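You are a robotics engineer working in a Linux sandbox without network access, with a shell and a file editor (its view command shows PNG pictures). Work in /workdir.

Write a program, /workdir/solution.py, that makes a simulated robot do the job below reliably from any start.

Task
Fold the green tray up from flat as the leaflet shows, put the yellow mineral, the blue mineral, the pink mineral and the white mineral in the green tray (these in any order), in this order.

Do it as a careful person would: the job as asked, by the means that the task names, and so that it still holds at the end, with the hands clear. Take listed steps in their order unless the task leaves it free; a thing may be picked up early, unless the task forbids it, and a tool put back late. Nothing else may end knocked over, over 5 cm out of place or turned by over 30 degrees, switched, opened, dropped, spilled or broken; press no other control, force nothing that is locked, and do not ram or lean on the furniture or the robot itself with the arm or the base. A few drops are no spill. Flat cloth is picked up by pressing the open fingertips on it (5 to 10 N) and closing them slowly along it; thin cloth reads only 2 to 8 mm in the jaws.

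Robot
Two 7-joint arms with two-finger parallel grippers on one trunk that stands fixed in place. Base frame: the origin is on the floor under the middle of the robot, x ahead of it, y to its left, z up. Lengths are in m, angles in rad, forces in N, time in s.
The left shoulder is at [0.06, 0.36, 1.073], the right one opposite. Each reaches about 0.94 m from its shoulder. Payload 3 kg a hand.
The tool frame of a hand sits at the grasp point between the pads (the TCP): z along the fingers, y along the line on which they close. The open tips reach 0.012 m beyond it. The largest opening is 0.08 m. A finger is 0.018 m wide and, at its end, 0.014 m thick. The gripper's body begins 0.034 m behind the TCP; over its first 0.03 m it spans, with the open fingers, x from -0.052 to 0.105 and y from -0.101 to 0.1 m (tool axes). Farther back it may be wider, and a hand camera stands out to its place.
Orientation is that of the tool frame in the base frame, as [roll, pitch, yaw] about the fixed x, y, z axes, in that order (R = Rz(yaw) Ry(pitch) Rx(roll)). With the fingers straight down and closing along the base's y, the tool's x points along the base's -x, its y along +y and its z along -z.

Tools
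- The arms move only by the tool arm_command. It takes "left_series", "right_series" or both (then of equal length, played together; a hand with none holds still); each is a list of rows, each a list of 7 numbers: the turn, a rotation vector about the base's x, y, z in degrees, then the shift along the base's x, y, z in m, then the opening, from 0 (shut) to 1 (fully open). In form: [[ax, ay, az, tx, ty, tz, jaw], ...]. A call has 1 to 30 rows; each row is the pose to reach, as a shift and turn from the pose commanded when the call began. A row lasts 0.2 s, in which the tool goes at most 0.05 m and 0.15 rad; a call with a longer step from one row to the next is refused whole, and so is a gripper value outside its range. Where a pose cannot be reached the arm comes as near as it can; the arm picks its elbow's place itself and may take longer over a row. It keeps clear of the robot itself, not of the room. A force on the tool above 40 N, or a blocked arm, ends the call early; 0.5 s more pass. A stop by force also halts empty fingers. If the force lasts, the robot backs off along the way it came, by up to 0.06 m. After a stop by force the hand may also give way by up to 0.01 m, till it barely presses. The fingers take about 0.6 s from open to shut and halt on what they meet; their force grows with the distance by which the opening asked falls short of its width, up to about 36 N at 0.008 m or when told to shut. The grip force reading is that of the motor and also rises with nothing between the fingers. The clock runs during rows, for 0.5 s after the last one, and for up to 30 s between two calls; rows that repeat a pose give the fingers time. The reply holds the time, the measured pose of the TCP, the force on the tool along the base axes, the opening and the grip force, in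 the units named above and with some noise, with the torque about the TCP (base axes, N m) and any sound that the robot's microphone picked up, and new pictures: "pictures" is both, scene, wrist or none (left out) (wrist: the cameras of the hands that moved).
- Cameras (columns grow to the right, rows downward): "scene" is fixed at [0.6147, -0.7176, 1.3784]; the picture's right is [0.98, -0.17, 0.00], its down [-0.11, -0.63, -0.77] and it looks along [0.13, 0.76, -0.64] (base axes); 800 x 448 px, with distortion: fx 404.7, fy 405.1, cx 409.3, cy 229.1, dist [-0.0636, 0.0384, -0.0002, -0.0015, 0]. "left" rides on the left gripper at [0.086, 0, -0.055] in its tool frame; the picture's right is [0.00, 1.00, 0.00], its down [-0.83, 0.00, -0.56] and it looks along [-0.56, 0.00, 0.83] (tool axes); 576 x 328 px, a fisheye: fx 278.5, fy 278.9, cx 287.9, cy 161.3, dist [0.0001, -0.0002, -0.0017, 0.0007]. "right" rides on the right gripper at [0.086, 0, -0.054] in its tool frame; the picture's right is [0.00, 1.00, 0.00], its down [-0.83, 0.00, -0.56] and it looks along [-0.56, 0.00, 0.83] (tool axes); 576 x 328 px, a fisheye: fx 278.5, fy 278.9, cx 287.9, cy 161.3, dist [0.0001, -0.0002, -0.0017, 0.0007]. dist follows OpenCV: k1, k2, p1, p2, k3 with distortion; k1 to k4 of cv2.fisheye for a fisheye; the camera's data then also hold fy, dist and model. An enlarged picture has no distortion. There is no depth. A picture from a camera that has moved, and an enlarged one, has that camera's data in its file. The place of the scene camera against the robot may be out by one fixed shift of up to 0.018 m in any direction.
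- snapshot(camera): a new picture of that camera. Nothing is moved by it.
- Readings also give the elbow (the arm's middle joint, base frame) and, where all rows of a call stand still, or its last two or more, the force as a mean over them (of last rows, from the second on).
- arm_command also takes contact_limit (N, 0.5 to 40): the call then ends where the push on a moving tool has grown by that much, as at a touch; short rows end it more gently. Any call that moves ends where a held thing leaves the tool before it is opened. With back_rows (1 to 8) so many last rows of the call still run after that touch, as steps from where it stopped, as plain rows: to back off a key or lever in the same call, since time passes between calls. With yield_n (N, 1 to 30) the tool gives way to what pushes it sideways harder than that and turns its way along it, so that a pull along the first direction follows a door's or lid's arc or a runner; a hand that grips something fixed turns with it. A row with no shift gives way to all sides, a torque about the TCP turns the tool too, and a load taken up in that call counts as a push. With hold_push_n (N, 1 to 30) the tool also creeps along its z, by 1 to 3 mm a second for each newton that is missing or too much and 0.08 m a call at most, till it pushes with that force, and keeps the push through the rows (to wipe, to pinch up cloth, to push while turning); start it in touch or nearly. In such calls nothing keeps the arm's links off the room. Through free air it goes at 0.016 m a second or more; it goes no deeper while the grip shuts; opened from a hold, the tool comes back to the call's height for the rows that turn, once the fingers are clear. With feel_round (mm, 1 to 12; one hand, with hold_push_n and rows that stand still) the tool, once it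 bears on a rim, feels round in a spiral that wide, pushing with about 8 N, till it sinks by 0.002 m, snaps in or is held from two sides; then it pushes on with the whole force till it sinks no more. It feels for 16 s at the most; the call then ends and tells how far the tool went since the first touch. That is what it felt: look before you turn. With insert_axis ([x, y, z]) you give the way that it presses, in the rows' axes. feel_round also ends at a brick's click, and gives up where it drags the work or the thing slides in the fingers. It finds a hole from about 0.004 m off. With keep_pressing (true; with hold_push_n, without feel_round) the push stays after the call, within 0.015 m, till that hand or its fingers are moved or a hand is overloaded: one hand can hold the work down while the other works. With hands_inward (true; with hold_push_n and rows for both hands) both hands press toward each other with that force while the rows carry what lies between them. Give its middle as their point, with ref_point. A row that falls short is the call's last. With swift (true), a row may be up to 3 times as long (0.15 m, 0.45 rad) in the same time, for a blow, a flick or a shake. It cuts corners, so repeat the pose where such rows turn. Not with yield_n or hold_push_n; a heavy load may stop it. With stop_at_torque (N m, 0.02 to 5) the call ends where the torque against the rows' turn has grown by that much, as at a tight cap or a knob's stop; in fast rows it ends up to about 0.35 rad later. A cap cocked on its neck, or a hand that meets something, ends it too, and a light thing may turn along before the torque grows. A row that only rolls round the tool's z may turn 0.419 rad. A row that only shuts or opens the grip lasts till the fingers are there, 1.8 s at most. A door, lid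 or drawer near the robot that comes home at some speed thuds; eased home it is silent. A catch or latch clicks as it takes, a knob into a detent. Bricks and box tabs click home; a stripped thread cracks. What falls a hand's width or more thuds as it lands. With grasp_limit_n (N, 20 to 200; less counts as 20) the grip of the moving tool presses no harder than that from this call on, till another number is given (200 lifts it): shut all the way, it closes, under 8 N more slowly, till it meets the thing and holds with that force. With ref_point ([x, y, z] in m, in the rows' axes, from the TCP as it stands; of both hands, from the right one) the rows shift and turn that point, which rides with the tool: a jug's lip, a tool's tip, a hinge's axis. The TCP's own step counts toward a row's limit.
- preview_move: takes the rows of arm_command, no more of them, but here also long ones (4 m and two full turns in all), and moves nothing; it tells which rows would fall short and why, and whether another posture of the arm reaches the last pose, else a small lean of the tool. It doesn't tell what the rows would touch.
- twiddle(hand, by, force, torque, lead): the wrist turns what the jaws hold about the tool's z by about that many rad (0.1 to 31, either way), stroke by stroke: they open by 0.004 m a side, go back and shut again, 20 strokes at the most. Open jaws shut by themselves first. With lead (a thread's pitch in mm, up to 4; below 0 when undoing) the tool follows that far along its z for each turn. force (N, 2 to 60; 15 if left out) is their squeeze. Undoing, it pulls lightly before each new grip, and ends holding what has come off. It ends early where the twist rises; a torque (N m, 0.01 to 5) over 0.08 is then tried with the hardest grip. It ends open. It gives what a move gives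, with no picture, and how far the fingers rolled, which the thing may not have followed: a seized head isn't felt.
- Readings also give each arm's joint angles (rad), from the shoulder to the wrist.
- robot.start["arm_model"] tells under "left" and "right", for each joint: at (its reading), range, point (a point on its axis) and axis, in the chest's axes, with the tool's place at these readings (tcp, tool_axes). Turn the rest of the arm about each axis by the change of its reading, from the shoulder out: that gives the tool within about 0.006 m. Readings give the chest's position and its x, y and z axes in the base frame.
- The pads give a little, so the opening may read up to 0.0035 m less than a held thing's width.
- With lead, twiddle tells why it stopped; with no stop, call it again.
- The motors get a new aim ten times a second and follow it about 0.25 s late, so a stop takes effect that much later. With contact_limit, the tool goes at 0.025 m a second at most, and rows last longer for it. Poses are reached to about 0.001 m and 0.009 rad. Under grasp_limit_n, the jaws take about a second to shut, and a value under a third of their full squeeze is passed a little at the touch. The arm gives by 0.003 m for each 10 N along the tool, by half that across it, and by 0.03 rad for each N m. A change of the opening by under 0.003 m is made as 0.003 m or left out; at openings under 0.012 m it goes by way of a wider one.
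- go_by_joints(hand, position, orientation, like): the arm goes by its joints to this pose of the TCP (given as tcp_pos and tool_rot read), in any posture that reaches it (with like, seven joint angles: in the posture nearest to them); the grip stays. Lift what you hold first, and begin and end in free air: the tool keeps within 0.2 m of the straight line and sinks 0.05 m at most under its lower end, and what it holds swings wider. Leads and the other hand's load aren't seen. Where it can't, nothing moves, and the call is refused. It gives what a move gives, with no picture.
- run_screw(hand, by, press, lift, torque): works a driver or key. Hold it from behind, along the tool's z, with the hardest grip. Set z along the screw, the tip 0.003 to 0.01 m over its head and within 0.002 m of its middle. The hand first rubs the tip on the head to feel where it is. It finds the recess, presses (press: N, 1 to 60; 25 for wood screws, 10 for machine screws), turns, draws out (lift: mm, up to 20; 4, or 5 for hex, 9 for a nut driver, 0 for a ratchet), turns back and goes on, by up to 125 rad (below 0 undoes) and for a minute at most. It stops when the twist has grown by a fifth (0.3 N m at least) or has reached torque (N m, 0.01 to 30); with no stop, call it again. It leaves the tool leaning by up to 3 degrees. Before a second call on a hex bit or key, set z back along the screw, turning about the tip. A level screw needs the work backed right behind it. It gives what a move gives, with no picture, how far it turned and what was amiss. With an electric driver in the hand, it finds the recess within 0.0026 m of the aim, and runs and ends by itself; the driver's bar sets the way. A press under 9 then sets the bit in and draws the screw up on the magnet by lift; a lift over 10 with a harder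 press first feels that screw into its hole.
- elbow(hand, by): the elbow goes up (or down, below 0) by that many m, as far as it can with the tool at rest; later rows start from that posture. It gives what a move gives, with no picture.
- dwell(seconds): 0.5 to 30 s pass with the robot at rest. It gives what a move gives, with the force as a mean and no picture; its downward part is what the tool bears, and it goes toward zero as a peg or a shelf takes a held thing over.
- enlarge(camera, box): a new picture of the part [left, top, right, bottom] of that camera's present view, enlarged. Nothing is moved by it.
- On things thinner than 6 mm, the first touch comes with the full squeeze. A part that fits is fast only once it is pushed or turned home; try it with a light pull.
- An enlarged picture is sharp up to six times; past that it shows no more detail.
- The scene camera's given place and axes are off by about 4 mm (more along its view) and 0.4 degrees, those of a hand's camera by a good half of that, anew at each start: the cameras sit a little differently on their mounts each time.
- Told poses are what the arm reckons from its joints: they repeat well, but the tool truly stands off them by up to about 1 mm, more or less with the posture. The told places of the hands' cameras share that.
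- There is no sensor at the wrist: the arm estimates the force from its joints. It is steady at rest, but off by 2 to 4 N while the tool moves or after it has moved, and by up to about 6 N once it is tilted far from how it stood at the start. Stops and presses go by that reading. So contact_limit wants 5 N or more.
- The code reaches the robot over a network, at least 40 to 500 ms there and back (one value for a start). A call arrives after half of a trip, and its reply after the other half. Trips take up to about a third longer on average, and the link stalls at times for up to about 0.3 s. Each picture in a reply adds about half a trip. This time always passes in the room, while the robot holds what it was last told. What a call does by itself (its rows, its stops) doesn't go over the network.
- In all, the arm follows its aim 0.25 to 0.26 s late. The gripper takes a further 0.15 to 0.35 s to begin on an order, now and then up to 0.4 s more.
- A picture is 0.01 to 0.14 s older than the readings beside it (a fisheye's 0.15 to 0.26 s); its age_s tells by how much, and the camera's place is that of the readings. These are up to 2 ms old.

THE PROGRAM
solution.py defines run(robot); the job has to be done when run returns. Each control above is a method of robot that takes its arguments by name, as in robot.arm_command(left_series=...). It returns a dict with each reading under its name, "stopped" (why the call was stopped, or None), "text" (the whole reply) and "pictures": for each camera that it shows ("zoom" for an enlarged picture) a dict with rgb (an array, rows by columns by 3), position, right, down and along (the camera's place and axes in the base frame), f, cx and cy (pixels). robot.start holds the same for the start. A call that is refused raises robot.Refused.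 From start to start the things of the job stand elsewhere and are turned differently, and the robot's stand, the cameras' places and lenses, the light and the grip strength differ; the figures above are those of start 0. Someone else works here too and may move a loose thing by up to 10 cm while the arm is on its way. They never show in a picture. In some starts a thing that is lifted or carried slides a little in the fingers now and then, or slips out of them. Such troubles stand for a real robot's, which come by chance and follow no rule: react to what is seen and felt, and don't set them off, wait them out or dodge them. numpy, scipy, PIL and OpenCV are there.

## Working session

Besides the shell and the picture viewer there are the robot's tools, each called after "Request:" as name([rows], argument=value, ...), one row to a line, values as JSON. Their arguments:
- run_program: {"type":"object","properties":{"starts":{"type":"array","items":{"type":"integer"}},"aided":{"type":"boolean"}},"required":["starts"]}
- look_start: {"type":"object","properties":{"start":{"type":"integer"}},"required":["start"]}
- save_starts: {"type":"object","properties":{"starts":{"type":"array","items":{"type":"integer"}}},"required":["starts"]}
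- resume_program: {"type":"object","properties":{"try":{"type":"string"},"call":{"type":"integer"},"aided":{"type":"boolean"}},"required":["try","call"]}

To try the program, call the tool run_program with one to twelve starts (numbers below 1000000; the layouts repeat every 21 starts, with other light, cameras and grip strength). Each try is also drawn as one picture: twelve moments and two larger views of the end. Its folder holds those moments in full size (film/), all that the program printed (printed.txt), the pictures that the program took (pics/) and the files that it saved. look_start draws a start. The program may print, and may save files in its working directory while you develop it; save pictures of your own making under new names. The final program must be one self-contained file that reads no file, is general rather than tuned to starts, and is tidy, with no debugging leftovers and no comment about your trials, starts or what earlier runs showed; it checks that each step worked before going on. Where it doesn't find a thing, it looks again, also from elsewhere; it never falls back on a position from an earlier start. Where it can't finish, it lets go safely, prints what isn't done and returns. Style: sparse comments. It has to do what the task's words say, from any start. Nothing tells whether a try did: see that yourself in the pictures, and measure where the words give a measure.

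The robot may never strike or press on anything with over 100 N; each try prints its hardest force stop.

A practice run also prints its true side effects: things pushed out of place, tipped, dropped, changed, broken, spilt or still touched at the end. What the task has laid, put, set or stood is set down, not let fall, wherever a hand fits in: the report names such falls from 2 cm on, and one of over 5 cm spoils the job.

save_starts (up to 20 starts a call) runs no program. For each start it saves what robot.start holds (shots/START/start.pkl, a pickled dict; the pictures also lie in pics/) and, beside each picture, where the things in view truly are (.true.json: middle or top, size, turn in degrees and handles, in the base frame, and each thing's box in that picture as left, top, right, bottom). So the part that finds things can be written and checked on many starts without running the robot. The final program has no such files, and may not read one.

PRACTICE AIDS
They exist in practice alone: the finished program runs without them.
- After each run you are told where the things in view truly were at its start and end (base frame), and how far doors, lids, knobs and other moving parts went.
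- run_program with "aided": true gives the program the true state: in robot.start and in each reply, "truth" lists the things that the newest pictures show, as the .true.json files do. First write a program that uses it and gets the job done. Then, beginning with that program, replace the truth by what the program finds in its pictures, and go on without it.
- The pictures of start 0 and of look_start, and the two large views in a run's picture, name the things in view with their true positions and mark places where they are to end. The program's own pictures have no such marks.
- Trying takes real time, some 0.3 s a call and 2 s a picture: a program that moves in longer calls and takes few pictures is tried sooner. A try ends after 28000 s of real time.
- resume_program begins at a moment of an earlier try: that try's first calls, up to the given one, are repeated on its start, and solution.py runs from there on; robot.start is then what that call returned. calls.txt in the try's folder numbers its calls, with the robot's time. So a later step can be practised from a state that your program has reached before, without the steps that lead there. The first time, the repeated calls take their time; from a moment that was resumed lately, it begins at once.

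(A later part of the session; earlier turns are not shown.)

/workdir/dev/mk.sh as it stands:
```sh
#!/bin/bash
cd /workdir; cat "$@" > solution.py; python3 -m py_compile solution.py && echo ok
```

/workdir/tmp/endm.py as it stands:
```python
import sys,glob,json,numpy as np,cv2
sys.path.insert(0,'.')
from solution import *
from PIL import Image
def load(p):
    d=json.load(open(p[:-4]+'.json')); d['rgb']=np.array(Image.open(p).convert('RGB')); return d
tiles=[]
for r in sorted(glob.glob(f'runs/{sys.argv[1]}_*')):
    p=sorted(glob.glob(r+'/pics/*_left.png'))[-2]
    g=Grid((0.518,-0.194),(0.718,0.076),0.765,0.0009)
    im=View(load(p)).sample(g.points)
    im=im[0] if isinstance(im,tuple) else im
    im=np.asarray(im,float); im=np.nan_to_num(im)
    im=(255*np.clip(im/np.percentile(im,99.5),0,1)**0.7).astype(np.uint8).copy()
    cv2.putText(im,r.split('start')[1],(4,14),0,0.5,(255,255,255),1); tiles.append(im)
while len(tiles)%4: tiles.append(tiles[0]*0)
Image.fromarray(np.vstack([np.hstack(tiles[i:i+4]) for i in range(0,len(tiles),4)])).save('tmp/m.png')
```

Request:
run_program(starts=[420001,420003,420007,420008,420011,420013,420016,420019,420020])

```text
start 420001: the program ran to its end; ended at 889 s after 307 calls; force stops 1, the hardest at 40 N; side effects: none; picture: runs/098_start420001/film.png
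truly, at the start (base frame, m): green tray middle [0.68, -0.069, 0.741], turned -61.0 degrees; yellow mineral middle [0.555, 0.264, 0.758], turned -85.0 degrees; green tray inside top [0.683, -0.067, 0.743], turned -61.0 degrees; blue mineral middle [0.81, 0.196, 0.759], turned -123.0 degrees; pink mineral middle [0.612, -0.345, 0.759], turned -78.0 degrees; white mineral middle [0.711, -0.302, 0.759], turned -62.0 degrees; green tray front wall middle [0.605, -0.111, 0.741], turned to 0.0 degrees (shut 90.0, open 0.0); green tray right front ear middle [0.663, -0.212, 0.741], turned to 0.0 degrees (shut 90.0, open 0.0); green tray left inner wall middle [0.596, 0.081, 0.741], turned to 0.0 degrees (shut 90.0, open 0.0); green tray left wall top middle [0.609, 0.057, 0.741], turned to 0.0 degrees (shut 90.0, open 0.0); green tray left back ear middle [0.696, 0.074, 0.741], turned to 0.0 degrees (shut 90.0, open 0.0); green tray left front ear middle [0.549, -0.008, 0.741], turned to 0.0 degrees (shut 90.0, open 0.0); green tray left outer wall middle [0.622, 0.034, 0.741], turned to 0.0 degrees (shut 90.0, open 0.0); green tray right outer wall middle [0.737, -0.172, 0.741], turned to 0.0 degrees (shut 90.0, open 0.0); green tray right wall top middle [0.75, -0.195, 0.741], turned to 0.0 degrees (shut 90.0, open 0.0); green tray right inner wall middle [0.763, -0.219, 0.741], turned to 0.0 degrees (shut 90.0, open 0.0)
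truly, at the end (base frame, m): green tray middle [0.619, -0.038, 0.741], turned -91.0 degrees; yellow mineral middle [0.646, -0.037, 0.761], turned -91.0 degrees; green tray inside top [0.623, -0.038, 0.743], turned -91.0 degrees; blue mineral middle [0.592, -0.036, 0.762], turned -91.0 degrees; pink mineral middle [0.62, -0.087, 0.762], turned -1.0 degrees; white mineral middle [0.621, 0.01, 0.762], turned 1.0 degrees; green tray right wall top middle [0.619, -0.129, 0.79], turned to 90.5 degrees (shut 90.0, open 0.0); green tray left wall top middle [0.62, 0.052, 0.79], turned to 88.1 degrees (shut 90.0, open 0.0); green tray right outer wall middle [0.619, -0.132, 0.766], turned to 89.4 degrees (shut 90.0, open 0.0); green tray right inner wall middle [0.619, -0.125, 0.766], turned to 88.6 degrees (shut 90.0, open 0.0); green tray left outer wall middle [0.62, 0.055, 0.766], turned to 89.4 degrees (shut 90.0, open 0.0); green tray left inner wall middle [0.62, 0.048, 0.766], turned to 91.0 degrees (shut 90.0, open 0.0); green tray front wall middle [0.558, -0.038, 0.766], turned to 89.4 degrees (shut 90.0, open 0.0); green tray back wall middle [0.681, -0.039, 0.766], turned to 89.4 degrees (shut 90.0, open 0.0)
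truly, parts that move: green tray front wall turns from 90 (shut) to 0 (open) degrees: 0 at the start, -0.3 to 141.8 on the way, 89.4 at the end; green tray right front ear turns from 90 (shut) to 0 (open) degrees: 0 at the start, -16.5 to 152.6 on the way, 89.5 at the end; green tray left inner wall turns from 90 (shut) to 0 (open) degrees: 0 at the start, 0 to 109.7 on the way, 91 at the end; green tray left wall top turns from 90 (shut) to 0 (open) degrees: 0 at the start, 0 to 99 on the way, 88.1 at the end; green tray left back ear turns from 90 (shut) to 0 (open) degrees: 0 at the start, -22.2 to 148 on the way, 89.5 at the end; green tray left front ear turns from 90 (shut) to 0 (open) degrees: 0 at the start, -16.5 to 153.3 on the way, 89.5 at the end; green tray left outer wall turns from 90 (shut) to 0 (open) degrees: 0 at the start, 0 to 91.6 on the way, 89.4 at the end; green tray right outer wall turns from 90 (shut) to 0 (open) degrees: 0 at the start, 0 to 90.6 on the way, 89.4 at the end
Trying to raise the front wall: a hand met something.
The tray is folded and holds all four minerals.

start 420003: the program ran to its end; ended at 920 s after 334 calls; force stops 0; side effects: none; picture: runs/098_start420003/film.png
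truly, at the start (base frame, m): green tray middle [0.693, -0.068, 0.741], turned -76.0 degrees; yellow mineral middle [0.687, 0.262, 0.758], turned -109.0 degrees; green tray inside top [0.697, -0.067, 0.743], turned -76.0 degrees; blue mineral middle [0.802, 0.241, 0.759], turned -131.0 degrees; pink mineral middle [0.594, -0.311, 0.759], turned -77.0 degrees; white mineral middle [0.756, -0.284, 0.759], turned -97.0 degrees; green tray left inner wall middle [0.652, 0.099, 0.741], turned to 0.0 degrees (shut 90.0, open 0.0); green tray left wall top middle [0.659, 0.072, 0.741], turned to 0.0 degrees (shut 90.0, open 0.0); green tray left outer wall middle [0.665, 0.046, 0.741], turned to 0.0 degrees (shut 90.0, open 0.0); green tray left front ear middle [0.583, 0.025, 0.741], turned to 0.0 degrees (shut 90.0, open 0.0); green tray left back ear middle [0.747, 0.065, 0.741], turned to 0.0 degrees (shut 90.0, open 0.0); green tray right front ear middle [0.638, -0.202, 0.741], turned to 0.0 degrees (shut 90.0, open 0.0); green tray right inner wall middle [0.733, -0.235, 0.741], turned to 0.0 degrees (shut 90.0, open 0.0); green tray right wall top middle [0.727, -0.209, 0.741], turned to 0.0 degrees (shut 90.0, open 0.0); green tray right outer wall middle [0.72, -0.183, 0.741], turned to 0.0 degrees (shut 90.0, open 0.0); green tray front wall middle [0.609, -0.089, 0.741], turned to 0.0 degrees (shut 90.0, open 0.0)
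truly, at the end (base frame, m): green tray middle [0.622, -0.042, 0.741], turned -90.0 degrees; yellow mineral middle [0.648, -0.042, 0.761], turned -89.0 degrees; green tray inside top [0.626, -0.042, 0.743], turned -90.0 degrees; blue mineral middle [0.595, -0.042, 0.762], turned -91.0 degrees; pink mineral middle [0.622, -0.093, 0.762], turned 1.0 degrees; white mineral middle [0.622, 0.008, 0.762], turned 2.0 degrees; green tray right wall top middle [0.622, -0.132, 0.79], turned to 90.4 degrees (shut 90.0, open 0.0); green tray left wall top middle [0.621, 0.048, 0.79], turned to 88.5 degrees (shut 90.0, open 0.0); green tray right outer wall middle [0.622, -0.135, 0.766], turned to 89.4 degrees (shut 90.0, open 0.0); green tray right inner wall middle [0.622, -0.128, 0.766], turned to 88.8 degrees (shut 90.0, open 0.0); green tray left outer wall middle [0.621, 0.052, 0.766], turned to 89.4 degrees (shut 90.0, open 0.0); green tray left inner wall middle [0.621, 0.045, 0.766], turned to 90.7 degrees (shut 90.0, open 0.0); green tray front wall middle [0.56, -0.042, 0.766], turned to 89.4 degrees (shut 90.0, open 0.0); green tray back wall middle [0.683, -0.041, 0.766], turned to 89.4 degrees (shut 90.0, open 0.0)
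truly, parts that move: green tray left inner wall turns from 90 (shut) to 0 (open) degrees: 0 at the start, 0 to 109.7 on the way, 90.7 at the end; green tray left wall top turns from 90 (shut) to 0 (open) degrees: 0 at the start, 0 to 98.1 on the way, 88.5 at the end; green tray left outer wall turns from 90 (shut) to 0 (open) degrees: 0 at the start, 0 to 91.1 on the way, 89.4 at the end; green tray left front ear turns from 90 (shut) to 0 (open) degrees: 0 at the start, -19.4 to 153.8 on the way, 89.5 at the end; green tray left back ear turns from 90 (shut) to 0 (open) degrees: 0 at the start, -21.8 to 151.2 on the way, 89.5 at the end; green tray right front ear turns from 90 (shut) to 0 (open) degrees: 0 at the start, -19.4 to 154.8 on the way, 89.5 at the end; green tray right inner wall turns from 90 (shut) to 0 (open) degrees: 0 at the start, -0.1 to 108 on the way, 88.8 at the end; green tray right wall top turns from 90 (shut) to 0 (open) degrees: 0 at the start, -0.1 to 99.3 on the way, 90.4 at the end
Trying to put the yellow mineral in the tray: what the hand held got away.
The tray is folded and holds all four minerals.

start 420007: the program ran to its end; ended at 785 s after 289 calls; force stops 0; side effects: none; picture: runs/098_start420007/film.png
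truly, at the start (base frame, m): green tray middle [0.72, -0.08, 0.741], turned -92.0 degrees; yellow mineral middle [0.63, 0.228, 0.758], turned -90.0 degrees; green tray inside top [0.724, -0.08, 0.743], turned -92.0 degrees; blue mineral middle [0.769, 0.227, 0.759], turned -110.0 degrees; pink mineral middle [0.606, -0.298, 0.759], turned -61.0 degrees; white mineral middle [0.748, -0.334, 0.759], turned -39.0 degrees; green tray right front ear middle [0.632, -0.194, 0.741], turned to 0.0 degrees (shut 90.0, open 0.0); green tray left inner wall middle [0.726, 0.092, 0.741], turned to 0.0 degrees (shut 90.0, open 0.0); green tray right inner wall middle [0.714, -0.252, 0.741], turned to 0.0 degrees (shut 90.0, open 0.0); green tray right wall top middle [0.715, -0.225, 0.741], turned to 0.0 degrees (shut 90.0, open 0.0); green tray right outer wall middle [0.716, -0.198, 0.741], turned to 0.0 degrees (shut 90.0, open 0.0); green tray left front ear middle [0.639, 0.039, 0.741], turned to 0.0 degrees (shut 90.0, open 0.0); green tray left wall top middle [0.725, 0.065, 0.741], turned to 0.0 degrees (shut 90.0, open 0.0); green tray left outer wall middle [0.724, 0.037, 0.741], turned to 0.0 degrees (shut 90.0, open 0.0); green tray front wall middle [0.634, -0.077, 0.741], turned to 0.0 degrees (shut 90.0, open 0.0); green tray right back ear middle [0.8, -0.2, 0.741], turned to 0.0 degrees (shut 90.0, open 0.0)
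truly, at the end (base frame, m): green tray middle [0.62, -0.044, 0.741], turned -91.0 degrees; yellow mineral middle [0.647, -0.043, 0.761], turned -91.0 degrees; green tray inside top [0.624, -0.045, 0.743], turned -91.0 degrees; blue mineral middle [0.594, -0.044, 0.762], turned -91.0 degrees; pink mineral middle [0.619, -0.094, 0.762], turned -2.0 degrees; white mineral middle [0.622, 0.007, 0.762], turned 88.0 degrees; green tray right wall top middle [0.619, -0.135, 0.79], turned to 89.3 degrees (shut 90.0, open 0.0); green tray left wall top middle [0.622, 0.046, 0.79], turned to 88.4 degrees (shut 90.0, open 0.0); green tray right outer wall middle [0.619, -0.138, 0.766], turned to 89.4 degrees (shut 90.0, open 0.0); green tray right inner wall middle [0.619, -0.131, 0.766], turned to 89.9 degrees (shut 90.0, open 0.0); green tray left outer wall middle [0.622, 0.049, 0.766], turned to 89.4 degrees (shut 90.0, open 0.0); green tray left inner wall middle [0.621, 0.042, 0.766], turned to 90.7 degrees (shut 90.0, open 0.0); green tray front wall middle [0.558, -0.043, 0.766], turned to 89.4 degrees (shut 90.0, open 0.0); green tray back wall middle [0.682, -0.045, 0.766], turned to 89.4 degrees (shut 90.0, open 0.0)
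truly, parts that move: green tray right front ear turns from 90 (shut) to 0 (open) degrees: 0 at the start, -19 to 155 on the way, 89.5 at the end; green tray left inner wall turns from 90 (shut) to 0 (open) degrees: 0 at the start, 0 to 109.6 on the way, 90.7 at the end; green tray right inner wall turns from 90 (shut) to 0 (open) degrees: 0 at the start, 0 to 107.8 on the way, 89.9 at the end; green tray right wall top turns from 90 (shut) to 0 (open) degrees: 0 at the start, 0 to 99.7 on the way, 89.3 at the end; green tray right outer wall turns from 90 (shut) to 0 (open) degrees: 0 at the start, 0 to 90.6 on the way, 89.4 at the end; green tray left front ear turns from 90 (shut) to 0 (open) degrees: 0 at the start, -19 to 152.2 on the way, 89.5 at the end; green tray left wall top turns from 90 (shut) to 0 (open) degrees: 0 at the start, 0 to 99.5 on the way, 88.4 at the end; green tray left outer wall turns from 90 (shut) to 0 (open) degrees: 0 at the start, 0 to 90.8 on the way, 89.4 at the end
The tray is folded and holds all four minerals.

start 420008: the program ran to its end; ended at 828 s after 320 calls; force stops 2, the hardest at 40 N; side effects: none; picture: runs/098_start420008/film.png
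truly, at the start (base frame, m): green tray middle [0.739, -0.075, 0.741], turned -93.0 degrees; yellow mineral middle [0.639, 0.184, 0.758], turned -66.0 degrees; green tray inside top [0.743, -0.075, 0.743], turned -93.0 degrees; blue mineral middle [0.716, 0.218, 0.759], turned -123.0 degrees; pink mineral middle [0.686, -0.375, 0.759], turned -64.0 degrees; white mineral middle [0.811, -0.361, 0.759], turned -50.0 degrees; green tray left inner wall middle [0.748, 0.096, 0.741], turned to 0.0 degrees (shut 90.0, open 0.0); green tray left front ear middle [0.661, 0.046, 0.741], turned to 0.0 degrees (shut 90.0, open 0.0); green tray left wall top middle [0.747, 0.069, 0.741], turned to 0.0 degrees (shut 90.0, open 0.0); green tray left outer wall middle [0.745, 0.042, 0.741], turned to 0.0 degrees (shut 90.0, open 0.0); green tray right front ear middle [0.649, -0.187, 0.741], turned to 0.0 degrees (shut 90.0, open 0.0); green tray right inner wall middle [0.73, -0.247, 0.741], turned to 0.0 degrees (shut 90.0, open 0.0); green tray right wall top middle [0.731, -0.22, 0.741], turned to 0.0 degrees (shut 90.0, open 0.0); green tray left back ear middle [0.83, 0.037, 0.741], turned to 0.0 degrees (shut 90.0, open 0.0); green tray right outer wall middle [0.733, -0.193, 0.741], turned to 0.0 degrees (shut 90.0, open 0.0); green tray front wall middle [0.654, -0.071, 0.741], turned to 0.0 degrees (shut 90.0, open 0.0)
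truly, at the end (base frame, m): green tray middle [0.621, -0.02, 0.741], turned -91.0 degrees; yellow mineral middle [0.647, -0.02, 0.761], turned -89.0 degrees; green tray inside top [0.625, -0.02, 0.743], turned -91.0 degrees; blue mineral middle [0.594, -0.018, 0.762], turned -92.0 degrees; pink mineral middle [0.621, -0.07, 0.762], turned 0.0 degrees; white mineral middle [0.621, 0.029, 0.762], turned -1.0 degrees; green tray left wall top middle [0.622, 0.071, 0.79], turned to 89.3 degrees (shut 90.0, open 0.0); green tray right wall top middle [0.62, -0.11, 0.79], turned to 89.7 degrees (shut 90.0, open 0.0); green tray left outer wall middle [0.622, 0.074, 0.766], turned to 89.4 degrees (shut 90.0, open 0.0); green tray left inner wall middle [0.622, 0.067, 0.766], turned to 89.8 degrees (shut 90.0, open 0.0); green tray right outer wall middle [0.62, -0.113, 0.766], turned to 89.4 degrees (shut 90.0, open 0.0); green tray right inner wall middle [0.62, -0.106, 0.766], turned to 89.5 degrees (shut 90.0, open 0.0); green tray front wall middle [0.559, -0.019, 0.766], turned to 89.4 degrees (shut 90.0, open 0.0); green tray back wall middle [0.683, -0.02, 0.766], turned to 89.4 degrees (shut 90.0, open 0.0)
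truly, parts that move: green tray left inner wall turns from 90 (shut) to 0 (open) degrees: 0 at the start, 0 to 108.5 on the way, 89.8 at the end; green tray left front ear turns from 90 (shut) to 0 (open) degrees: 0 at the start, -20.9 to 151.9 on the way, 89.5 at the end; green tray left wall top turns from 90 (shut) to 0 (open) degrees: 0 at the start, 0 to 99.1 on the way, 89.3 at the end; green tray left outer wall turns from 90 (shut) to 0 (open) degrees: 0 at the start, 0 to 91.3 on the way, 89.4 at the end; green tray right front ear turns from 90 (shut) to 0 (open) degrees: 0 at the start, -20.9 to 152.1 on the way, 89.5 at the end; green tray right inner wall turns from 90 (shut) to 0 (open) degrees: 0 at the start, 0 to 105.6 on the way, 89.5 at the end; green tray right wall top turns from 90 (shut) to 0 (open) degrees: 0 at the start, 0 to 99.9 on the way, 89.7 at the end; green tray left back ear turns from 90 (shut) to 0 (open) degrees: 0 at the start, -21.7 to 151 on the way, 89.5 at the end
Trying to raise the front wall: a hand met something.
Trying to roll the right end in: a hand met something.
The tray is folded and holds all four minerals.

start 420011: the program ran to its end; ended at 956 s after 344 calls; force stops 1, the hardest at 40 N; side effects: none; picture: runs/098_start420011/film.png
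truly, at the start (base frame, m): green tray middle [0.728, -0.084, 0.741], turned -68.0 degrees; yellow mineral middle [0.592, 0.171, 0.758], turned -103.0 degrees; green tray inside top [0.732, -0.082, 0.743], turned -68.0 degrees; blue mineral middle [0.636, 0.266, 0.759], turned -121.0 degrees; pink mineral middle [0.609, -0.329, 0.759], turned -108.0 degrees; white mineral middle [0.909, -0.312, 0.759], turned -48.0 degrees; green tray right front ear middle [0.695, -0.224, 0.741], turned to 0.0 degrees (shut 90.0, open 0.0); green tray front wall middle [0.649, -0.116, 0.741], turned to 0.0 degrees (shut 90.0, open 0.0); green tray left inner wall middle [0.663, 0.075, 0.741], turned to 0.0 degrees (shut 90.0, open 0.0); green tray left wall top middle [0.673, 0.05, 0.741], turned to 0.0 degrees (shut 90.0, open 0.0); green tray left outer wall middle [0.684, 0.025, 0.741], turned to 0.0 degrees (shut 90.0, open 0.0); green tray left front ear middle [0.606, -0.008, 0.741], turned to 0.0 degrees (shut 90.0, open 0.0); green tray right outer wall middle [0.773, -0.192, 0.741], turned to 0.0 degrees (shut 90.0, open 0.0); green tray right wall top middle [0.784, -0.218, 0.741], turned to 0.0 degrees (shut 90.0, open 0.0); green tray right inner wall middle [0.794, -0.242, 0.741], turned to 0.0 degrees (shut 90.0, open 0.0); green tray left back ear middle [0.762, 0.057, 0.741], turned to 0.0 degrees (shut 90.0, open 0.0)
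truly, at the end (base frame, m): green tray middle [0.62, -0.041, 0.741], turned -89.0 degrees; yellow mineral middle [0.647, -0.04, 0.761], turned -90.0 degrees; green tray inside top [0.624, -0.041, 0.743], turned -89.0 degrees; blue mineral middle [0.593, -0.04, 0.762], turned -89.0 degrees; pink mineral middle [0.622, -0.09, 0.762], turned 1.0 degrees; white mineral middle [0.621, 0.008, 0.762], turned 0.0 degrees; green tray right wall top middle [0.621, -0.131, 0.79], turned to 88.6 degrees (shut 90.0, open 0.0); green tray left wall top middle [0.619, 0.049, 0.79], turned to 87.7 degrees (shut 90.0, open 0.0); green tray right outer wall middle [0.621, -0.134, 0.766], turned to 89.4 degrees (shut 90.0, open 0.0); green tray right inner wall middle [0.621, -0.127, 0.766], turned to 90.6 degrees (shut 90.0, open 0.0); green tray left outer wall middle [0.619, 0.053, 0.766], turned to 89.4 degrees (shut 90.0, open 0.0); green tray left inner wall middle [0.619, 0.046, 0.766], turned to 91.4 degrees (shut 90.0, open 0.0); green tray front wall middle [0.558, -0.042, 0.766], turned to 89.4 degrees (shut 90.0, open 0.0); green tray back wall middle [0.682, -0.04, 0.766], turned to 89.4 degrees (shut 90.0, open 0.0)
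truly, parts that move: green tray right front ear turns from 90 (shut) to 0 (open) degrees: 0 at the start, -17.2 to 151.6 on the way, 89.5 at the end; green tray front wall turns from 90 (shut) to 0 (open) degrees: 0 at the start, -0.3 to 142.1 on the way, 89.4 at the end; green tray left inner wall turns from 90 (shut) to 0 (open) degrees: 0 at the start, 0 to 110.5 on the way, 91.4 at the end; green tray left wall top turns from 90 (shut) to 0 (open) degrees: 0 at the start, 0 to 99.2 on the way, 87.7 at the end; green tray left outer wall turns from 90 (shut) to 0 (open) degrees: 0 at the start, 0 to 91.6 on the way, 89.4 at the end; green tray left front ear turns from 90 (shut) to 0 (open) degrees: 0 at the start, -17.2 to 152.1 on the way, 89.5 at the end; green tray right outer wall turns from 90 (shut) to 0 (open) degrees: 0 at the start, 0 to 90.6 on the way, 89.4 at the end; green tray right wall top turns from 90 (shut) to 0 (open) degrees: 0 at the start, 0 to 99.3 on the way, 88.6 at the end
Trying to raise the front wall: a hand met something.
The tray is folded and holds all four minerals.

start 420013: the program ran to its end; ended at 855 s after 310 calls; force stops 1, the hardest at 40 N; side effects: none; picture: runs/098_start420013/film.png
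truly, at the start (base frame, m): green tray middle [0.702, -0.057, 0.741], turned -119.0 degrees; yellow mineral middle [0.58, 0.211, 0.758], turned -121.0 degrees; green tray inside top [0.706, -0.059, 0.743], turned -119.0 degrees; blue mineral middle [0.742, 0.236, 0.759], turned -111.0 degrees; pink mineral middle [0.715, -0.324, 0.759], turned -99.0 degrees; white mineral middle [0.649, -0.312, 0.759], turned -55.0 degrees; green tray right inner wall middle [0.62, -0.208, 0.741], turned to 0.0 degrees (shut 90.0, open 0.0); green tray right wall top middle [0.633, -0.184, 0.741], turned to 0.0 degrees (shut 90.0, open 0.0); green tray right front ear middle [0.572, -0.12, 0.741], turned to 0.0 degrees (shut 90.0, open 0.0); green tray right outer wall middle [0.646, -0.16, 0.741], turned to 0.0 degrees (shut 90.0, open 0.0); green tray left front ear middle [0.684, 0.086, 0.741], turned to 0.0 degrees (shut 90.0, open 0.0); green tray right back ear middle [0.721, -0.2, 0.741], turned to 0.0 degrees (shut 90.0, open 0.0); green tray front wall middle [0.627, -0.016, 0.741], turned to 0.0 degrees (shut 90.0, open 0.0); green tray left inner wall middle [0.784, 0.094, 0.741], turned to 0.0 degrees (shut 90.0, open 0.0); green tray left wall top middle [0.771, 0.07, 0.741], turned to 0.0 degrees (shut 90.0, open 0.0); green tray left outer wall middle [0.758, 0.046, 0.741], turned to 0.0 degrees (shut 90.0, open 0.0)
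truly, at the end (base frame, m): green tray middle [0.619, -0.043, 0.741], turned -90.0 degrees; yellow mineral middle [0.644, -0.043, 0.761], turned -90.0 degrees; green tray inside top [0.623, -0.043, 0.743], turned -90.0 degrees; blue mineral middle [0.594, -0.043, 0.762], turned -92.0 degrees; pink mineral middle [0.619, -0.093, 0.762], turned 0.0 degrees; white mineral middle [0.62, 0.008, 0.762], turned 0.0 degrees; green tray right wall top middle [0.619, -0.133, 0.79], turned to 89.5 degrees (shut 90.0, open 0.0); green tray left wall top middle [0.619, 0.048, 0.79], turned to 88.2 degrees (shut 90.0, open 0.0); green tray right outer wall middle [0.619, -0.136, 0.766], turned to 89.4 degrees (shut 90.0, open 0.0); green tray right inner wall middle [0.619, -0.129, 0.766], turned to 89.6 degrees (shut 90.0, open 0.0); green tray left outer wall middle [0.619, 0.051, 0.766], turned to 89.4 degrees (shut 90.0, open 0.0); green tray left inner wall middle [0.619, 0.044, 0.766], turned to 90.9 degrees (shut 90.0, open 0.0); green tray front wall middle [0.558, -0.043, 0.766], turned to 89.4 degrees (shut 90.0, open 0.0); green tray back wall middle [0.681, -0.043, 0.766], turned to 89.4 degrees (shut 90.0, open 0.0)
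truly, parts that move: green tray right inner wall turns from 90 (shut) to 0 (open) degrees: 0 at the start, 0 to 106.6 on the way, 89.6 at the end; green tray right wall top turns from 90 (shut) to 0 (open) degrees: 0 at the start, 0 to 99.2 on the way, 89.5 at the end; green tray right front ear turns from 90 (shut) to 0 (open) degrees: 0 at the start, -17.4 to 154.1 on the way, 89.5 at the end; green tray right outer wall turns from 90 (shut) to 0 (open) degrees: 0 at the start, 0 to 90.6 on the way, 89.4 at the end; green tray left front ear turns from 90 (shut) to 0 (open) degrees: 0 at the start, -17.4 to 154.1 on the way, 89.5 at the end; green tray right back ear turns from 90 (shut) to 0 (open) degrees: 0 at the start, -19.9 to 149.1 on the way, 89.5 at the end; green tray front wall turns from 90 (shut) to 0 (open) degrees: 0 at the start, -0.3 to 142.2 on the way, 89.4 at the end; green tray left inner wall turns from 90 (shut) to 0 (open) degrees: 0 at the start, 0 to 109.2 on the way, 90.9 at the end
Trying to raise the front wall: a hand met something.
Trying to put the white mineral in the tray: the jaws have not got its base.
The tray is folded and holds all four minerals.

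start 420016: the program ran to its end; ended at 804 s after 290 calls; force stops 0; side effects: none; picture: runs/098_start420016/film.png
truly, at the start (base frame, m): green tray middle [0.737, -0.031, 0.741], turned -95.0 degrees; yellow mineral middle [0.653, 0.224, 0.758], turned -118.0 degrees; green tray inside top [0.741, -0.031, 0.743], turned -95.0 degrees; blue mineral middle [0.816, 0.25, 0.759], turned -109.0 degrees; pink mineral middle [0.602, -0.316, 0.759], turned -114.0 degrees; white mineral middle [0.791, -0.348, 0.759], turned -101.0 degrees; green tray right front ear middle [0.642, -0.14, 0.741], turned to 0.0 degrees (shut 90.0, open 0.0); green tray right inner wall middle [0.722, -0.202, 0.741], turned to 0.0 degrees (shut 90.0, open 0.0); green tray left front ear middle [0.663, 0.093, 0.741], turned to 0.0 degrees (shut 90.0, open 0.0); green tray right wall top middle [0.724, -0.175, 0.741], turned to 0.0 degrees (shut 90.0, open 0.0); green tray left inner wall middle [0.752, 0.141, 0.741], turned to 0.0 degrees (shut 90.0, open 0.0); green tray right outer wall middle [0.726, -0.148, 0.741], turned to 0.0 degrees (shut 90.0, open 0.0); green tray left wall top middle [0.749, 0.114, 0.741], turned to 0.0 degrees (shut 90.0, open 0.0); green tray left outer wall middle [0.747, 0.086, 0.741], turned to 0.0 degrees (shut 90.0, open 0.0); green tray right back ear middle [0.81, -0.154, 0.741], turned to 0.0 degrees (shut 90.0, open 0.0); green tray front wall middle [0.651, -0.023, 0.741], turned to 0.0 degrees (shut 90.0, open 0.0)
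truly, at the end (base frame, m): green tray middle [0.622, -0.043, 0.741], turned -90.0 degrees; yellow mineral middle [0.648, -0.043, 0.761], turned -91.0 degrees; green tray inside top [0.626, -0.043, 0.743], turned -90.0 degrees; blue mineral middle [0.596, -0.043, 0.762], turned -91.0 degrees; pink mineral middle [0.621, -0.094, 0.762], turned -1.0 degrees; white mineral middle [0.623, 0.006, 0.762], turned 1.0 degrees; green tray right wall top middle [0.621, -0.134, 0.79], turned to 89.7 degrees (shut 90.0, open 0.0); green tray left wall top middle [0.622, 0.047, 0.79], turned to 88.2 degrees (shut 90.0, open 0.0); green tray right outer wall middle [0.621, -0.137, 0.766], turned to 89.4 degrees (shut 90.0, open 0.0); green tray right inner wall middle [0.621, -0.13, 0.766], turned to 89.5 degrees (shut 90.0, open 0.0); green tray left outer wall middle [0.622, 0.05, 0.766], turned to 89.4 degrees (shut 90.0, open 0.0); green tray left inner wall middle [0.622, 0.043, 0.766], turned to 90.9 degrees (shut 90.0, open 0.0); green tray front wall middle [0.56, -0.043, 0.766], turned to 89.4 degrees (shut 90.0, open 0.0); green tray back wall middle [0.683, -0.044, 0.766], turned to 89.4 degrees (shut 90.0, open 0.0)
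truly, parts that move: green tray right front ear turns from 90 (shut) to 0 (open) degrees: 0 at the start, -13.9 to 156.1 on the way, 89.5 at the end; green tray right inner wall turns from 90 (shut) to 0 (open) degrees: 0 at the start, 0 to 107.3 on the way, 89.5 at the end; green tray left front ear turns from 90 (shut) to 0 (open) degrees: 0 at the start, -13.9 to 153.2 on the way, 89.5 at the end; green tray right wall top turns from 90 (shut) to 0 (open) degrees: 0 at the start, 0 to 98.8 on the way, 89.7 at the end; green tray left inner wall turns from 90 (shut) to 0 (open) degrees: 0 at the start, 0 to 109.6 on the way, 90.9 at the end; green tray right outer wall turns from 90 (shut) to 0 (open) degrees: 0 at the start, 0 to 90.6 on the way, 89.4 at the end; green tray left wall top turns from 90 (shut) to 0 (open) degrees: 0 at the start, 0 to 99.1 on the way, 88.2 at the end; green tray left outer wall turns from 90 (shut) to 0 (open) degrees: 0 at the start, 0 to 91 on the way, 89.4 at the end
The tray is folded and holds all four minerals.

start 420019: the program ran to its end; ended at 817 s after 310 calls; force stops 0; side effects: none; picture: runs/098_start420019/film.png
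truly, at the start (base frame, m): green tray middle [0.701, -0.092, 0.741], turned -103.0 degrees; yellow mineral middle [0.632, 0.218, 0.758], turned -74.0 degrees; green tray inside top [0.705, -0.092, 0.743], turned -103.0 degrees; blue mineral middle [0.764, 0.247, 0.759], turned -120.0 degrees; pink mineral middle [0.657, -0.324, 0.759], turned -79.0 degrees; white mineral middle [0.915, -0.279, 0.759], turned -89.0 degrees; green tray left front ear middle [0.644, 0.041, 0.741], turned to 0.0 degrees (shut 90.0, open 0.0); green tray right inner wall middle [0.663, -0.259, 0.741], turned to 0.0 degrees (shut 90.0, open 0.0); green tray right wall top middle [0.669, -0.233, 0.741], turned to 0.0 degrees (shut 90.0, open 0.0); green tray left inner wall middle [0.738, 0.076, 0.741], turned to 0.0 degrees (shut 90.0, open 0.0); green tray right front ear middle [0.593, -0.187, 0.741], turned to 0.0 degrees (shut 90.0, open 0.0); green tray right outer wall middle [0.675, -0.206, 0.741], turned to 0.0 degrees (shut 90.0, open 0.0); green tray left wall top middle [0.732, 0.05, 0.741], turned to 0.0 degrees (shut 90.0, open 0.0); green tray left outer wall middle [0.726, 0.023, 0.741], turned to 0.0 degrees (shut 90.0, open 0.0); green tray right back ear middle [0.758, -0.224, 0.741], turned to 0.0 degrees (shut 90.0, open 0.0); green tray front wall middle [0.617, -0.073, 0.741], turned to 0.0 degrees (shut 90.0, open 0.0)
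truly, at the end (base frame, m): green tray middle [0.61, -0.048, 0.741], turned -90.0 degrees; yellow mineral middle [0.635, -0.048, 0.761], turned -89.0 degrees; green tray inside top [0.614, -0.048, 0.743], turned -90.0 degrees; blue mineral middle [0.583, -0.049, 0.762], turned -92.0 degrees; pink mineral middle [0.61, -0.098, 0.762], turned 0.0 degrees; white mineral middle [0.609, 0.002, 0.762], turned 2.0 degrees; green tray right wall top middle [0.611, -0.138, 0.79], turned to 89.3 degrees (shut 90.0, open 0.0); green tray left wall top middle [0.61, 0.042, 0.79], turned to 88.4 degrees (shut 90.0, open 0.0); green tray right outer wall middle [0.611, -0.142, 0.766], turned to 89.4 degrees (shut 90.0, open 0.0); green tray right inner wall middle [0.611, -0.134, 0.766], turned to 89.8 degrees (shut 90.0, open 0.0); green tray left outer wall middle [0.61, 0.046, 0.766], turned to 89.4 degrees (shut 90.0, open 0.0); green tray left inner wall middle [0.61, 0.038, 0.766], turned to 90.8 degrees (shut 90.0, open 0.0); green tray front wall middle [0.549, -0.048, 0.766], turned to 89.4 degrees (shut 90.0, open 0.0); green tray back wall middle [0.672, -0.048, 0.766], turned to 89.4 degrees (shut 90.0, open 0.0)
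truly, parts that move: green tray left front ear turns from 90 (shut) to 0 (open) degrees: 0 at the start, -17.3 to 155.6 on the way, 89.5 at the end; green tray right inner wall turns from 90 (shut) to 0 (open) degrees: 0 at the start, 0 to 107.4 on the way, 89.8 at the end; green tray right wall top turns from 90 (shut) to 0 (open) degrees: 0 at the start, 0 to 99.4 on the way, 89.3 at the end; green tray left inner wall turns from 90 (shut) to 0 (open) degrees: 0 at the start, 0 to 109.3 on the way, 90.8 at the end; green tray right front ear turns from 90 (shut) to 0 (open) degrees: 0 at the start, -17.3 to 152.5 on the way, 89.5 at the end; green tray right outer wall turns from 90 (shut) to 0 (open) degrees: 0 at the start, 0 to 90.6 on the way, 89.4 at the end; green tray left wall top turns from 90 (shut) to 0 (open) degrees: 0 at the start, 0 to 98.4 on the way, 88.4 at the end; green tray left outer wall turns from 90 (shut) to 0 (open) degrees: 0 at the start, 0 to 91.6 on the way, 89.4 at the end
The tray is folded and holds all four minerals.

start 420020: the program ran to its end; ended at 830 s after 313 calls; force stops 1, the hardest at 40 N; side effects: none; picture: runs/098_start420020/film.png
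truly, at the start (base frame, m): green tray middle [0.718, -0.017, 0.741], turned -102.0 degrees; yellow mineral middle [0.649, 0.192, 0.758], turned -116.0 degrees; green tray inside top [0.722, -0.018, 0.743], turned -102.0 degrees; blue mineral middle [0.758, 0.265, 0.759], turned -97.0 degrees; pink mineral middle [0.577, -0.224, 0.759], turned -97.0 degrees; white mineral middle [0.67, -0.285, 0.759], turned -112.0 degrees; green tray right front ear middle [0.611, -0.114, 0.741], turned to 0.0 degrees (shut 90.0, open 0.0); green tray left front ear middle [0.659, 0.114, 0.741], turned to 0.0 degrees (shut 90.0, open 0.0); green tray left inner wall middle [0.753, 0.151, 0.742], turned to 0.0 degrees (shut 90.0, open 0.0); green tray left wall top middle [0.748, 0.124, 0.742], turned to 0.0 degrees (shut 90.0, open 0.0); green tray left outer wall middle [0.742, 0.098, 0.741], turned to 0.0 degrees (shut 90.0, open 0.0); green tray right inner wall middle [0.682, -0.185, 0.742], turned to 0.0 degrees (shut 90.0, open 0.0); green tray right wall top middle [0.688, -0.159, 0.742], turned to 0.0 degrees (shut 90.0, open 0.0); green tray right outer wall middle [0.694, -0.132, 0.742], turned to 0.0 degrees (shut 90.0, open 0.0); green tray front wall middle [0.634, 0.0, 0.741], turned to -0.0 degrees (shut 90.0, open 0.0); green tray left back ear middle [0.824, 0.08, 0.741], turned to -0.0 degrees (shut 90.0, open 0.0)
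truly, at the end (base frame, m): green tray middle [0.617, -0.044, 0.741], turned -90.0 degrees; yellow mineral middle [0.646, -0.044, 0.761], turned -91.0 degrees; green tray inside top [0.621, -0.044, 0.743], turned -90.0 degrees; blue mineral middle [0.594, -0.042, 0.762], turned -92.0 degrees; pink mineral middle [0.617, -0.094, 0.762], turned -1.0 degrees; white mineral middle [0.619, 0.006, 0.762], turned -1.0 degrees; green tray right wall top middle [0.616, -0.135, 0.789], turned to 90.8 degrees (shut 90.0, open 0.0); green tray left wall top middle [0.617, 0.046, 0.79], turned to 88.6 degrees (shut 90.0, open 0.0); green tray right outer wall middle [0.616, -0.138, 0.766], turned to 89.4 degrees (shut 90.0, open 0.0); green tray right inner wall middle [0.616, -0.131, 0.766], turned to 88.3 degrees (shut 90.0, open 0.0); green tray left outer wall middle [0.617, 0.049, 0.766], turned to 89.4 degrees (shut 90.0, open 0.0); green tray left inner wall middle [0.617, 0.042, 0.766], turned to 90.5 degrees (shut 90.0, open 0.0); green tray front wall middle [0.555, -0.044, 0.766], turned to 89.4 degrees (shut 90.0, open 0.0); green tray back wall middle [0.678, -0.045, 0.766], turned to 89.4 degrees (shut 90.0, open 0.0)
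truly, parts that move: green tray right front ear turns from 90 (shut) to 0 (open) degrees: 0 at the start, -18.9 to 152.5 on the way, 89.5 at the end; green tray left front ear turns from 90 (shut) to 0 (open) degrees: 0 at the start, -18.9 to 150.9 on the way, 89.5 at the end; green tray left inner wall turns from 90 (shut) to 0 (open) degrees: 0 at the start, 0 to 109.3 on the way, 90.5 at the end; green tray left wall top turns from 90 (shut) to 0 (open) degrees: 0 at the start, 0 to 98.9 on the way, 88.6 at the end; green tray left outer wall turns from 90 (shut) to 0 (open) degrees: 0 at the start, 0 to 91.1 on the way, 89.4 at the end; green tray right inner wall turns from 90 (shut) to 0 (open) degrees: 0 at the start, 0 to 107.6 on the way, 88.3 at the end; green tray right wall top turns from 90 (shut) to 0 (open) degrees: 0 at the start, 0 to 99.6 on the way, 90.8 at the end; green tray right outer wall turns from 90 (shut) to 0 (open) degrees: 0 at the start, 0 to 90.6 on the way, 89.4 at the end
Trying to raise the front wall: a hand met something.
The tray is folded and holds all four minerals.
```

```bash
cd /workdir && md5sum solution.py && python3 tmp/endm.py 098 && ls -la tmp/m.png && for d in runs/097_* runs/098_*; do echo "== $d"; grep -v "^$" $d/printed.txt | head -8; done
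```

```text
b224679e92683ee5193c2e792f01caaf  solution.py
-rw-r--r-- 1 agent agent 776369 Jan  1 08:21 tmp/m.png
== runs/097_start420000
Trying to move the yellow mineral aside: the jaws have not got its base.
Trying to put the white mineral in the tray: what the hand held got away.
The tray is folded and holds all four minerals.
== runs/097_start420002
Trying to put the yellow mineral in the tray: the jaws have not got its base.
The tray is folded and holds all four minerals.
== runs/097_start420004
Trying to move the yellow mineral aside: a finger came down on something.
The tray is folded and holds all four minerals.
== runs/097_start420005
The tray is folded and holds all four minerals.
== runs/097_start420006
The tray is folded and holds all four minerals.
== runs/097_start420009
Trying to raise the front wall: a hand met something.
The tray is folded and holds all four minerals.
== runs/097_start420010
Trying to move the pink mineral aside: the jaws have not got its base.
The tray is folded and holds all four minerals.
== runs/097_start420012
Trying to move the pink mineral aside: the jaws have not got its base.
The tray is folded and holds all four minerals.
== runs/097_start420014
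Trying to put the yellow mineral in the tray: the jaws have not got its base.
Trying to put the blue mineral in the tray: what the hand held got away.
The tray is folded and holds all four minerals.
== runs/097_start420015
Trying to roll the right end in: a hand met something.
The tray is folded and holds all four minerals.
== runs/097_start420017
Trying to move the pink mineral aside: a finger came down on something.
The tray is folded and holds all four minerals.
== runs/097_start420018
The tray is folded and holds all four minerals.
== runs/098_start420001
Trying to raise the front wall: a hand met something.
The tray is folded and holds all four minerals.
== runs/098_start420003
Trying to put the yellow mineral in the tray: what the hand held got away.
The tray is folded and holds all four minerals.
== runs/098_start420007
The tray is folded and holds all four minerals.
== runs/098_start420008
Trying to raise the front wall: a hand met something.
Trying to roll the right end in: a hand met something.
The tray is folded and holds all four minerals.
== runs/098_start420011
Trying to raise the front wall: a hand met something.
The tray is folded and holds all four minerals.
== runs/098_start420013
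Trying to raise the front wall: a hand met something.
Trying to put the white mineral in the tray: the jaws have not got its base.
The tray is folded and holds all four minerals.
== runs/098_start420016
The tray is folded and holds all four minerals.
== runs/098_start420019
The tray is folded and holds all four minerals.
== runs/098_start420020
Trying to raise the front wall: a hand met something.
The tray is folded and holds all four minerals.
```

View /workdir/tmp/m.png

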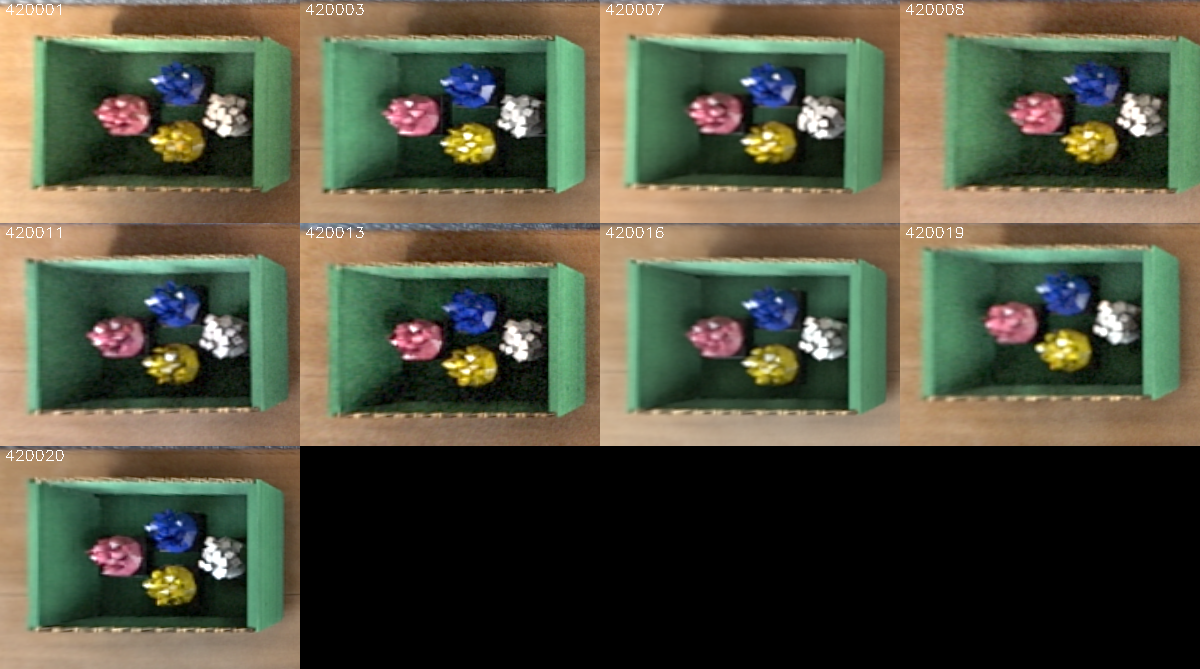

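```bash
cd /workdir && ls runs/098_start420001 && head -c 1500 runs/098_start420001/calls.txt; echo; for d in runs/097_start420009 runs/098_start420001 runs/098_start420008 runs/098_start420011 runs/098_start420013 runs/098_start420020; do echo "== $d"; grep -n -i -E "stop|force" $d/calls.txt | cut -c1-260 | head -6; done; cat mk.sh; cat src/z_debug.py | head -120
```

```text
calls.txt
film
film.png
pics
printed.txt
solution.py
1 1.9 s arm_command
2 5.5 s go_by_joints
3 8.8 s go_by_joints
4 12.0 s arm_command
5 15.0 s arm_command
6 18.4 s arm_command
7 19.9 s arm_command
8 22.7 s arm_command
9 25.2 s arm_command
10 28.2 s arm_command
11 32.0 s arm_command
12 35.5 s arm_command
13 38.5 s arm_command
14 42.3 s arm_command
15 48.3 s arm_command
16 51.1 s arm_command
17 53.4 s arm_command
18 55.7 s arm_command
19 58.6 s arm_command
20 59.6 s arm_command
21 61.5 s arm_command
22 62.7 s arm_command
23 65.2 s arm_command
24 66.8 s arm_command
25 68.7 s arm_command
26 70.5 s arm_command
27 73.3 s arm_command
28 76.2 s arm_command
29 78.6 s arm_command
30 80.9 s arm_command
31 83.8 s arm_command
32 84.8 s arm_command
33 86.7 s arm_command
34 87.9 s arm_command
35 90.0 s arm_command
36 91.6 s arm_command
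37 93.2 s arm_command
38 95.1 s arm_command
39 98.2 s arm_command
40 100.9 s arm_command
41 103.4 s arm_command
42 104.8 s arm_command
43 107.9 s arm_command
44 109.5 s arm_command
45 115.8 s arm_command
46 120.4 s arm_command
47 123.2 s arm_command
48 126.7 s arm_command
49 128.1 s arm_command
50 131.2 s arm_command
51 132.8 s arm_command
52 139.0 s arm_command
53 144.5 s arm_command
54 147.1 s arm_command
55 151.5 s arm_command
56 153.0 s arm_command
57 156.0 s arm_command
58 157.7 s arm_command
59 161.1 s arm_command
60 166.4 s arm_command
61 171.6 s arm_command
62 173.0 s arm_command
63 176.0 s arm_command
64 177.7 s arm_command
65 179.3 s arm_command
66 182.2 s arm_command
67 188.4 s arm_command
68 197.2
== runs/097_start420009
== runs/098_start420001
== runs/098_start420008
== runs/098_start420011
== runs/098_start420013
== runs/098_start420020
#!/bin/bash
cd /workdir; cat src/[a-g]_*.py "$@" > solution.py; python3 -m py_compile solution.py && echo ok $(wc -l < solution.py)


# ---- development logging (not part of the final program)
import pickle, time as _time, traceback
_LAST = {}; _AIMS = []; _LOG = open('log.txt', 'w'); _TR = {}; _POSES = []; _STEP = ['start']; _LOOKS = []; _JOINTS = []
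_FOLD = ['front wall', 'back wall', 'left front ear', 'left back ear', 'right front ear', 'right back ear', 'left outer wall', 'left wall top', 'left inner wall', 'right outer wall', 'right wall top', 'right inner wall']
def _log(*a): print(*a, file=_LOG); _LOG.flush()
def _upd(r):
    if r.get('truth'):
        for k in _FOLD: _TR.pop(k, None)
    for t in r.get('truth') or []: _TR[t['name'].replace('green tray', '').strip() or 'tray'] = t
    _LAST.update(_TR)
def _folds(): return ' '.join('%3.0f' % _TR[n]['now'] if n in _TR else '  -' for n in _FOLD)
class _Robot:
    def __init__(s, r): s.r = r; s.start = r.start; s.Refused = r.Refused; s.n = _RESUME['call'] if _RESUME else 0; _upd(r.start)
    def patch(s):
        s.start = dict(s.start); s.start.setdefault('arm_model', {HAND[k]: {'point': [[0.06, 0.36 * k, 0]]} for k in SIDES}); return s
    def __getattr__(s, name):
        def call(**k):
            r = getattr(s.r, name)(**k); _upd(r); s.n += 1
            if 'time' in r and 'left_tcp_pos' in r:
                _JOINTS.append((s.n, r['left_joint angles'], r['right_joint angles'], r['left_elbow'], r['right_elbow']))
                o = '    #%d t=%.0f %s' % (s.n, r['time'], name[:5])
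                for h in ('left', 'right'):
                    if h + '_series' in k: o += ' %s%d z=%.1f F=%.0f,%.0f,%.0f g=%.1f' % (h[0].upper(), len(k[h + '_series']), r[h + '_tcp_pos'][2] * 1e3 - 752, *r[h + '_wrist_force'], r[h + '_finger_gap'] * 1e3)
                    elif np.linalg.norm(r[h + '_wrist_force']) > 6: o += ' (%s %.0f)' % (h[0].upper(), np.linalg.norm(r[h + '_wrist_force']))
                x = [l for l in r['text'].split('\n') if not l.startswith(('time', 'left_', 'right_', 'chest', 'left joints', 'right joints', 'picture', 'stops so far'))]
                t = _TR.get('tray')
                _log(o, '|', _folds() if t else '', '@%.3f,%.3f,%.0f t%s' % (*t['centre'][:2], t['yaw'] + 90, t['tilt']) if t else '', ' / '.join(x).replace('hand out of reach, approached as far as the arm can', 'REACH').replace('the force on the tool ', '')[:120])
            return r
        return call
_rows = Arms.rows
def _rows2(s, *a):
    for row in _rows(s, *a):
        j = _JOB[0]
        if j.tray is not None: _POSES.append((_STEP[0], j.tray.origin, j.tray.yaw, {k: (p.place, p.axes, p.gap) for k, p in row.items()}))
        yield row
Arms.rows = _rows2
_view = Job.view
def _view2(s, side):
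    v = _view(s, side); s.__dict__.setdefault('views', []).append(v); return v
Job.view = _view2
_look = Job.look
def _look2(s, expected):
    t0 = _time.process_time(); s.views = []
    try: _look(s, expected)
    finally: _LOOKS.append(dict(step=_STEP[0], call=s.arms.robot.n, expected=(expected.origin, expected.yaw, expected.folds), truth=dict(_TR), last=dict(_LAST), sums=[int(v.picture['rgb'].sum()) for v in s.views], mounts=s.mounts, clicks=dict(s.clicks), table=tuple(s.table.__dict__.values())))
    T = s.tray; t = _TR.get('tray')
    o = 'LOOK views=%d cpu=%.1f %.4f,%.4f,%.1f est %s' % (len(s.views), _time.process_time() - t0, *T.origin[:2], T.yaw, ' '.join('%3.0f' % a for a in T.folds))
    if t:
        o += '\n     err %.1f,%.1f,%.1f true %s' % (*((T.origin - t['centre'])[:2] * 1e3), wrap(T.yaw - t['yaw'] - 90, 180), _folds())
        o += '  ' + ' '.join('%s(%.3f,%.3f|%.0f t%s)' % (c[0], *s.minerals[c][:2], np.linalg.norm((s.minerals[c] - _TR[c + ' mineral']['centre'])[:2]) * 1e3, _TR[c + ' mineral']['tilt']) for c in COLOURS if c + ' mineral' in _TR)
    else: o += '  ' + ' '.join('%s(%.3f,%.3f)' % (c[0], *s.minerals[c][:2]) for c in COLOURS)
    _log(o)
Job.look = _look2
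_next = Job.next_step
def _next2(s):
    if _STEP[0] == 'start': _log('TABLE', s.table, {k: np.round(v * [1e3, 1e3, 1e3, 1, 1, 1], 2).tolist() for k, v in s.mounts.items()})
    r = _next(s); _STEP[0] = r[0] if r else 'done'; _log('STEP', _STEP[0], 'after call', s.arms.robot.n, dict(s.clicks))
    if r and any(r[0].startswith(x) for x in _STOP): raise GiveUp('debug stop')
    return r
Job.next_step = _next2
_aim = Job.take_aim
def _aim2(s, colour):
    side, base, az = _aim(s, colour); m = _TR.get(colour + ' mineral')
    _log('AIM', colour, side, np.round(base.origin, 4), base.yaw, az, *([np.round((base.origin - m['centre'])[:2] * 1e3, 1), wrap(base.yaw - m['yaw'], 90)] if m else []))
    _AIMS.append(dict(colour=colour, side=side, sum=int(s.arms.picture(side)['rgb'].sum()), mount=s.mounts[side], truth=m, base=(base.origin, base.yaw), table=tuple(s.table.__dict__.values())))
    return side, base, az
Job.take_aim = _aim2
_JOB = [None]; _init = Job.__init__
def _init2(s, robot): _init(s, robot); _JOB[0] = s
Job.__init__ = _init2
_STOP = []
_run = run
def run(robot):
    try: _run(_Robot(robot).patch())
    except Exception: _log(traceback.format_exc()); raise
    finally: pickle.dump((_POSES, _LOOKS, _JOINTS, _AIMS), open('dump.pkl', 'wb'))

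_RESUME = None
_begin = Job.begin
def _begin2(s):
    if not _RESUME: return _begin(s)
    s.mounts = {k: np.array(v) for k, v in _RESUME['mounts'].items()}; s.table = Table(*_RESUME['table']); _STEP[0] = 'resumed'
    s.clicks.update(_RESUME.get('clicks', {}))
    o, y, f = _RESUME['expected']; s.look(Tray(np.array(o), y, np.array(f)))
Job.begin = _begin2
```

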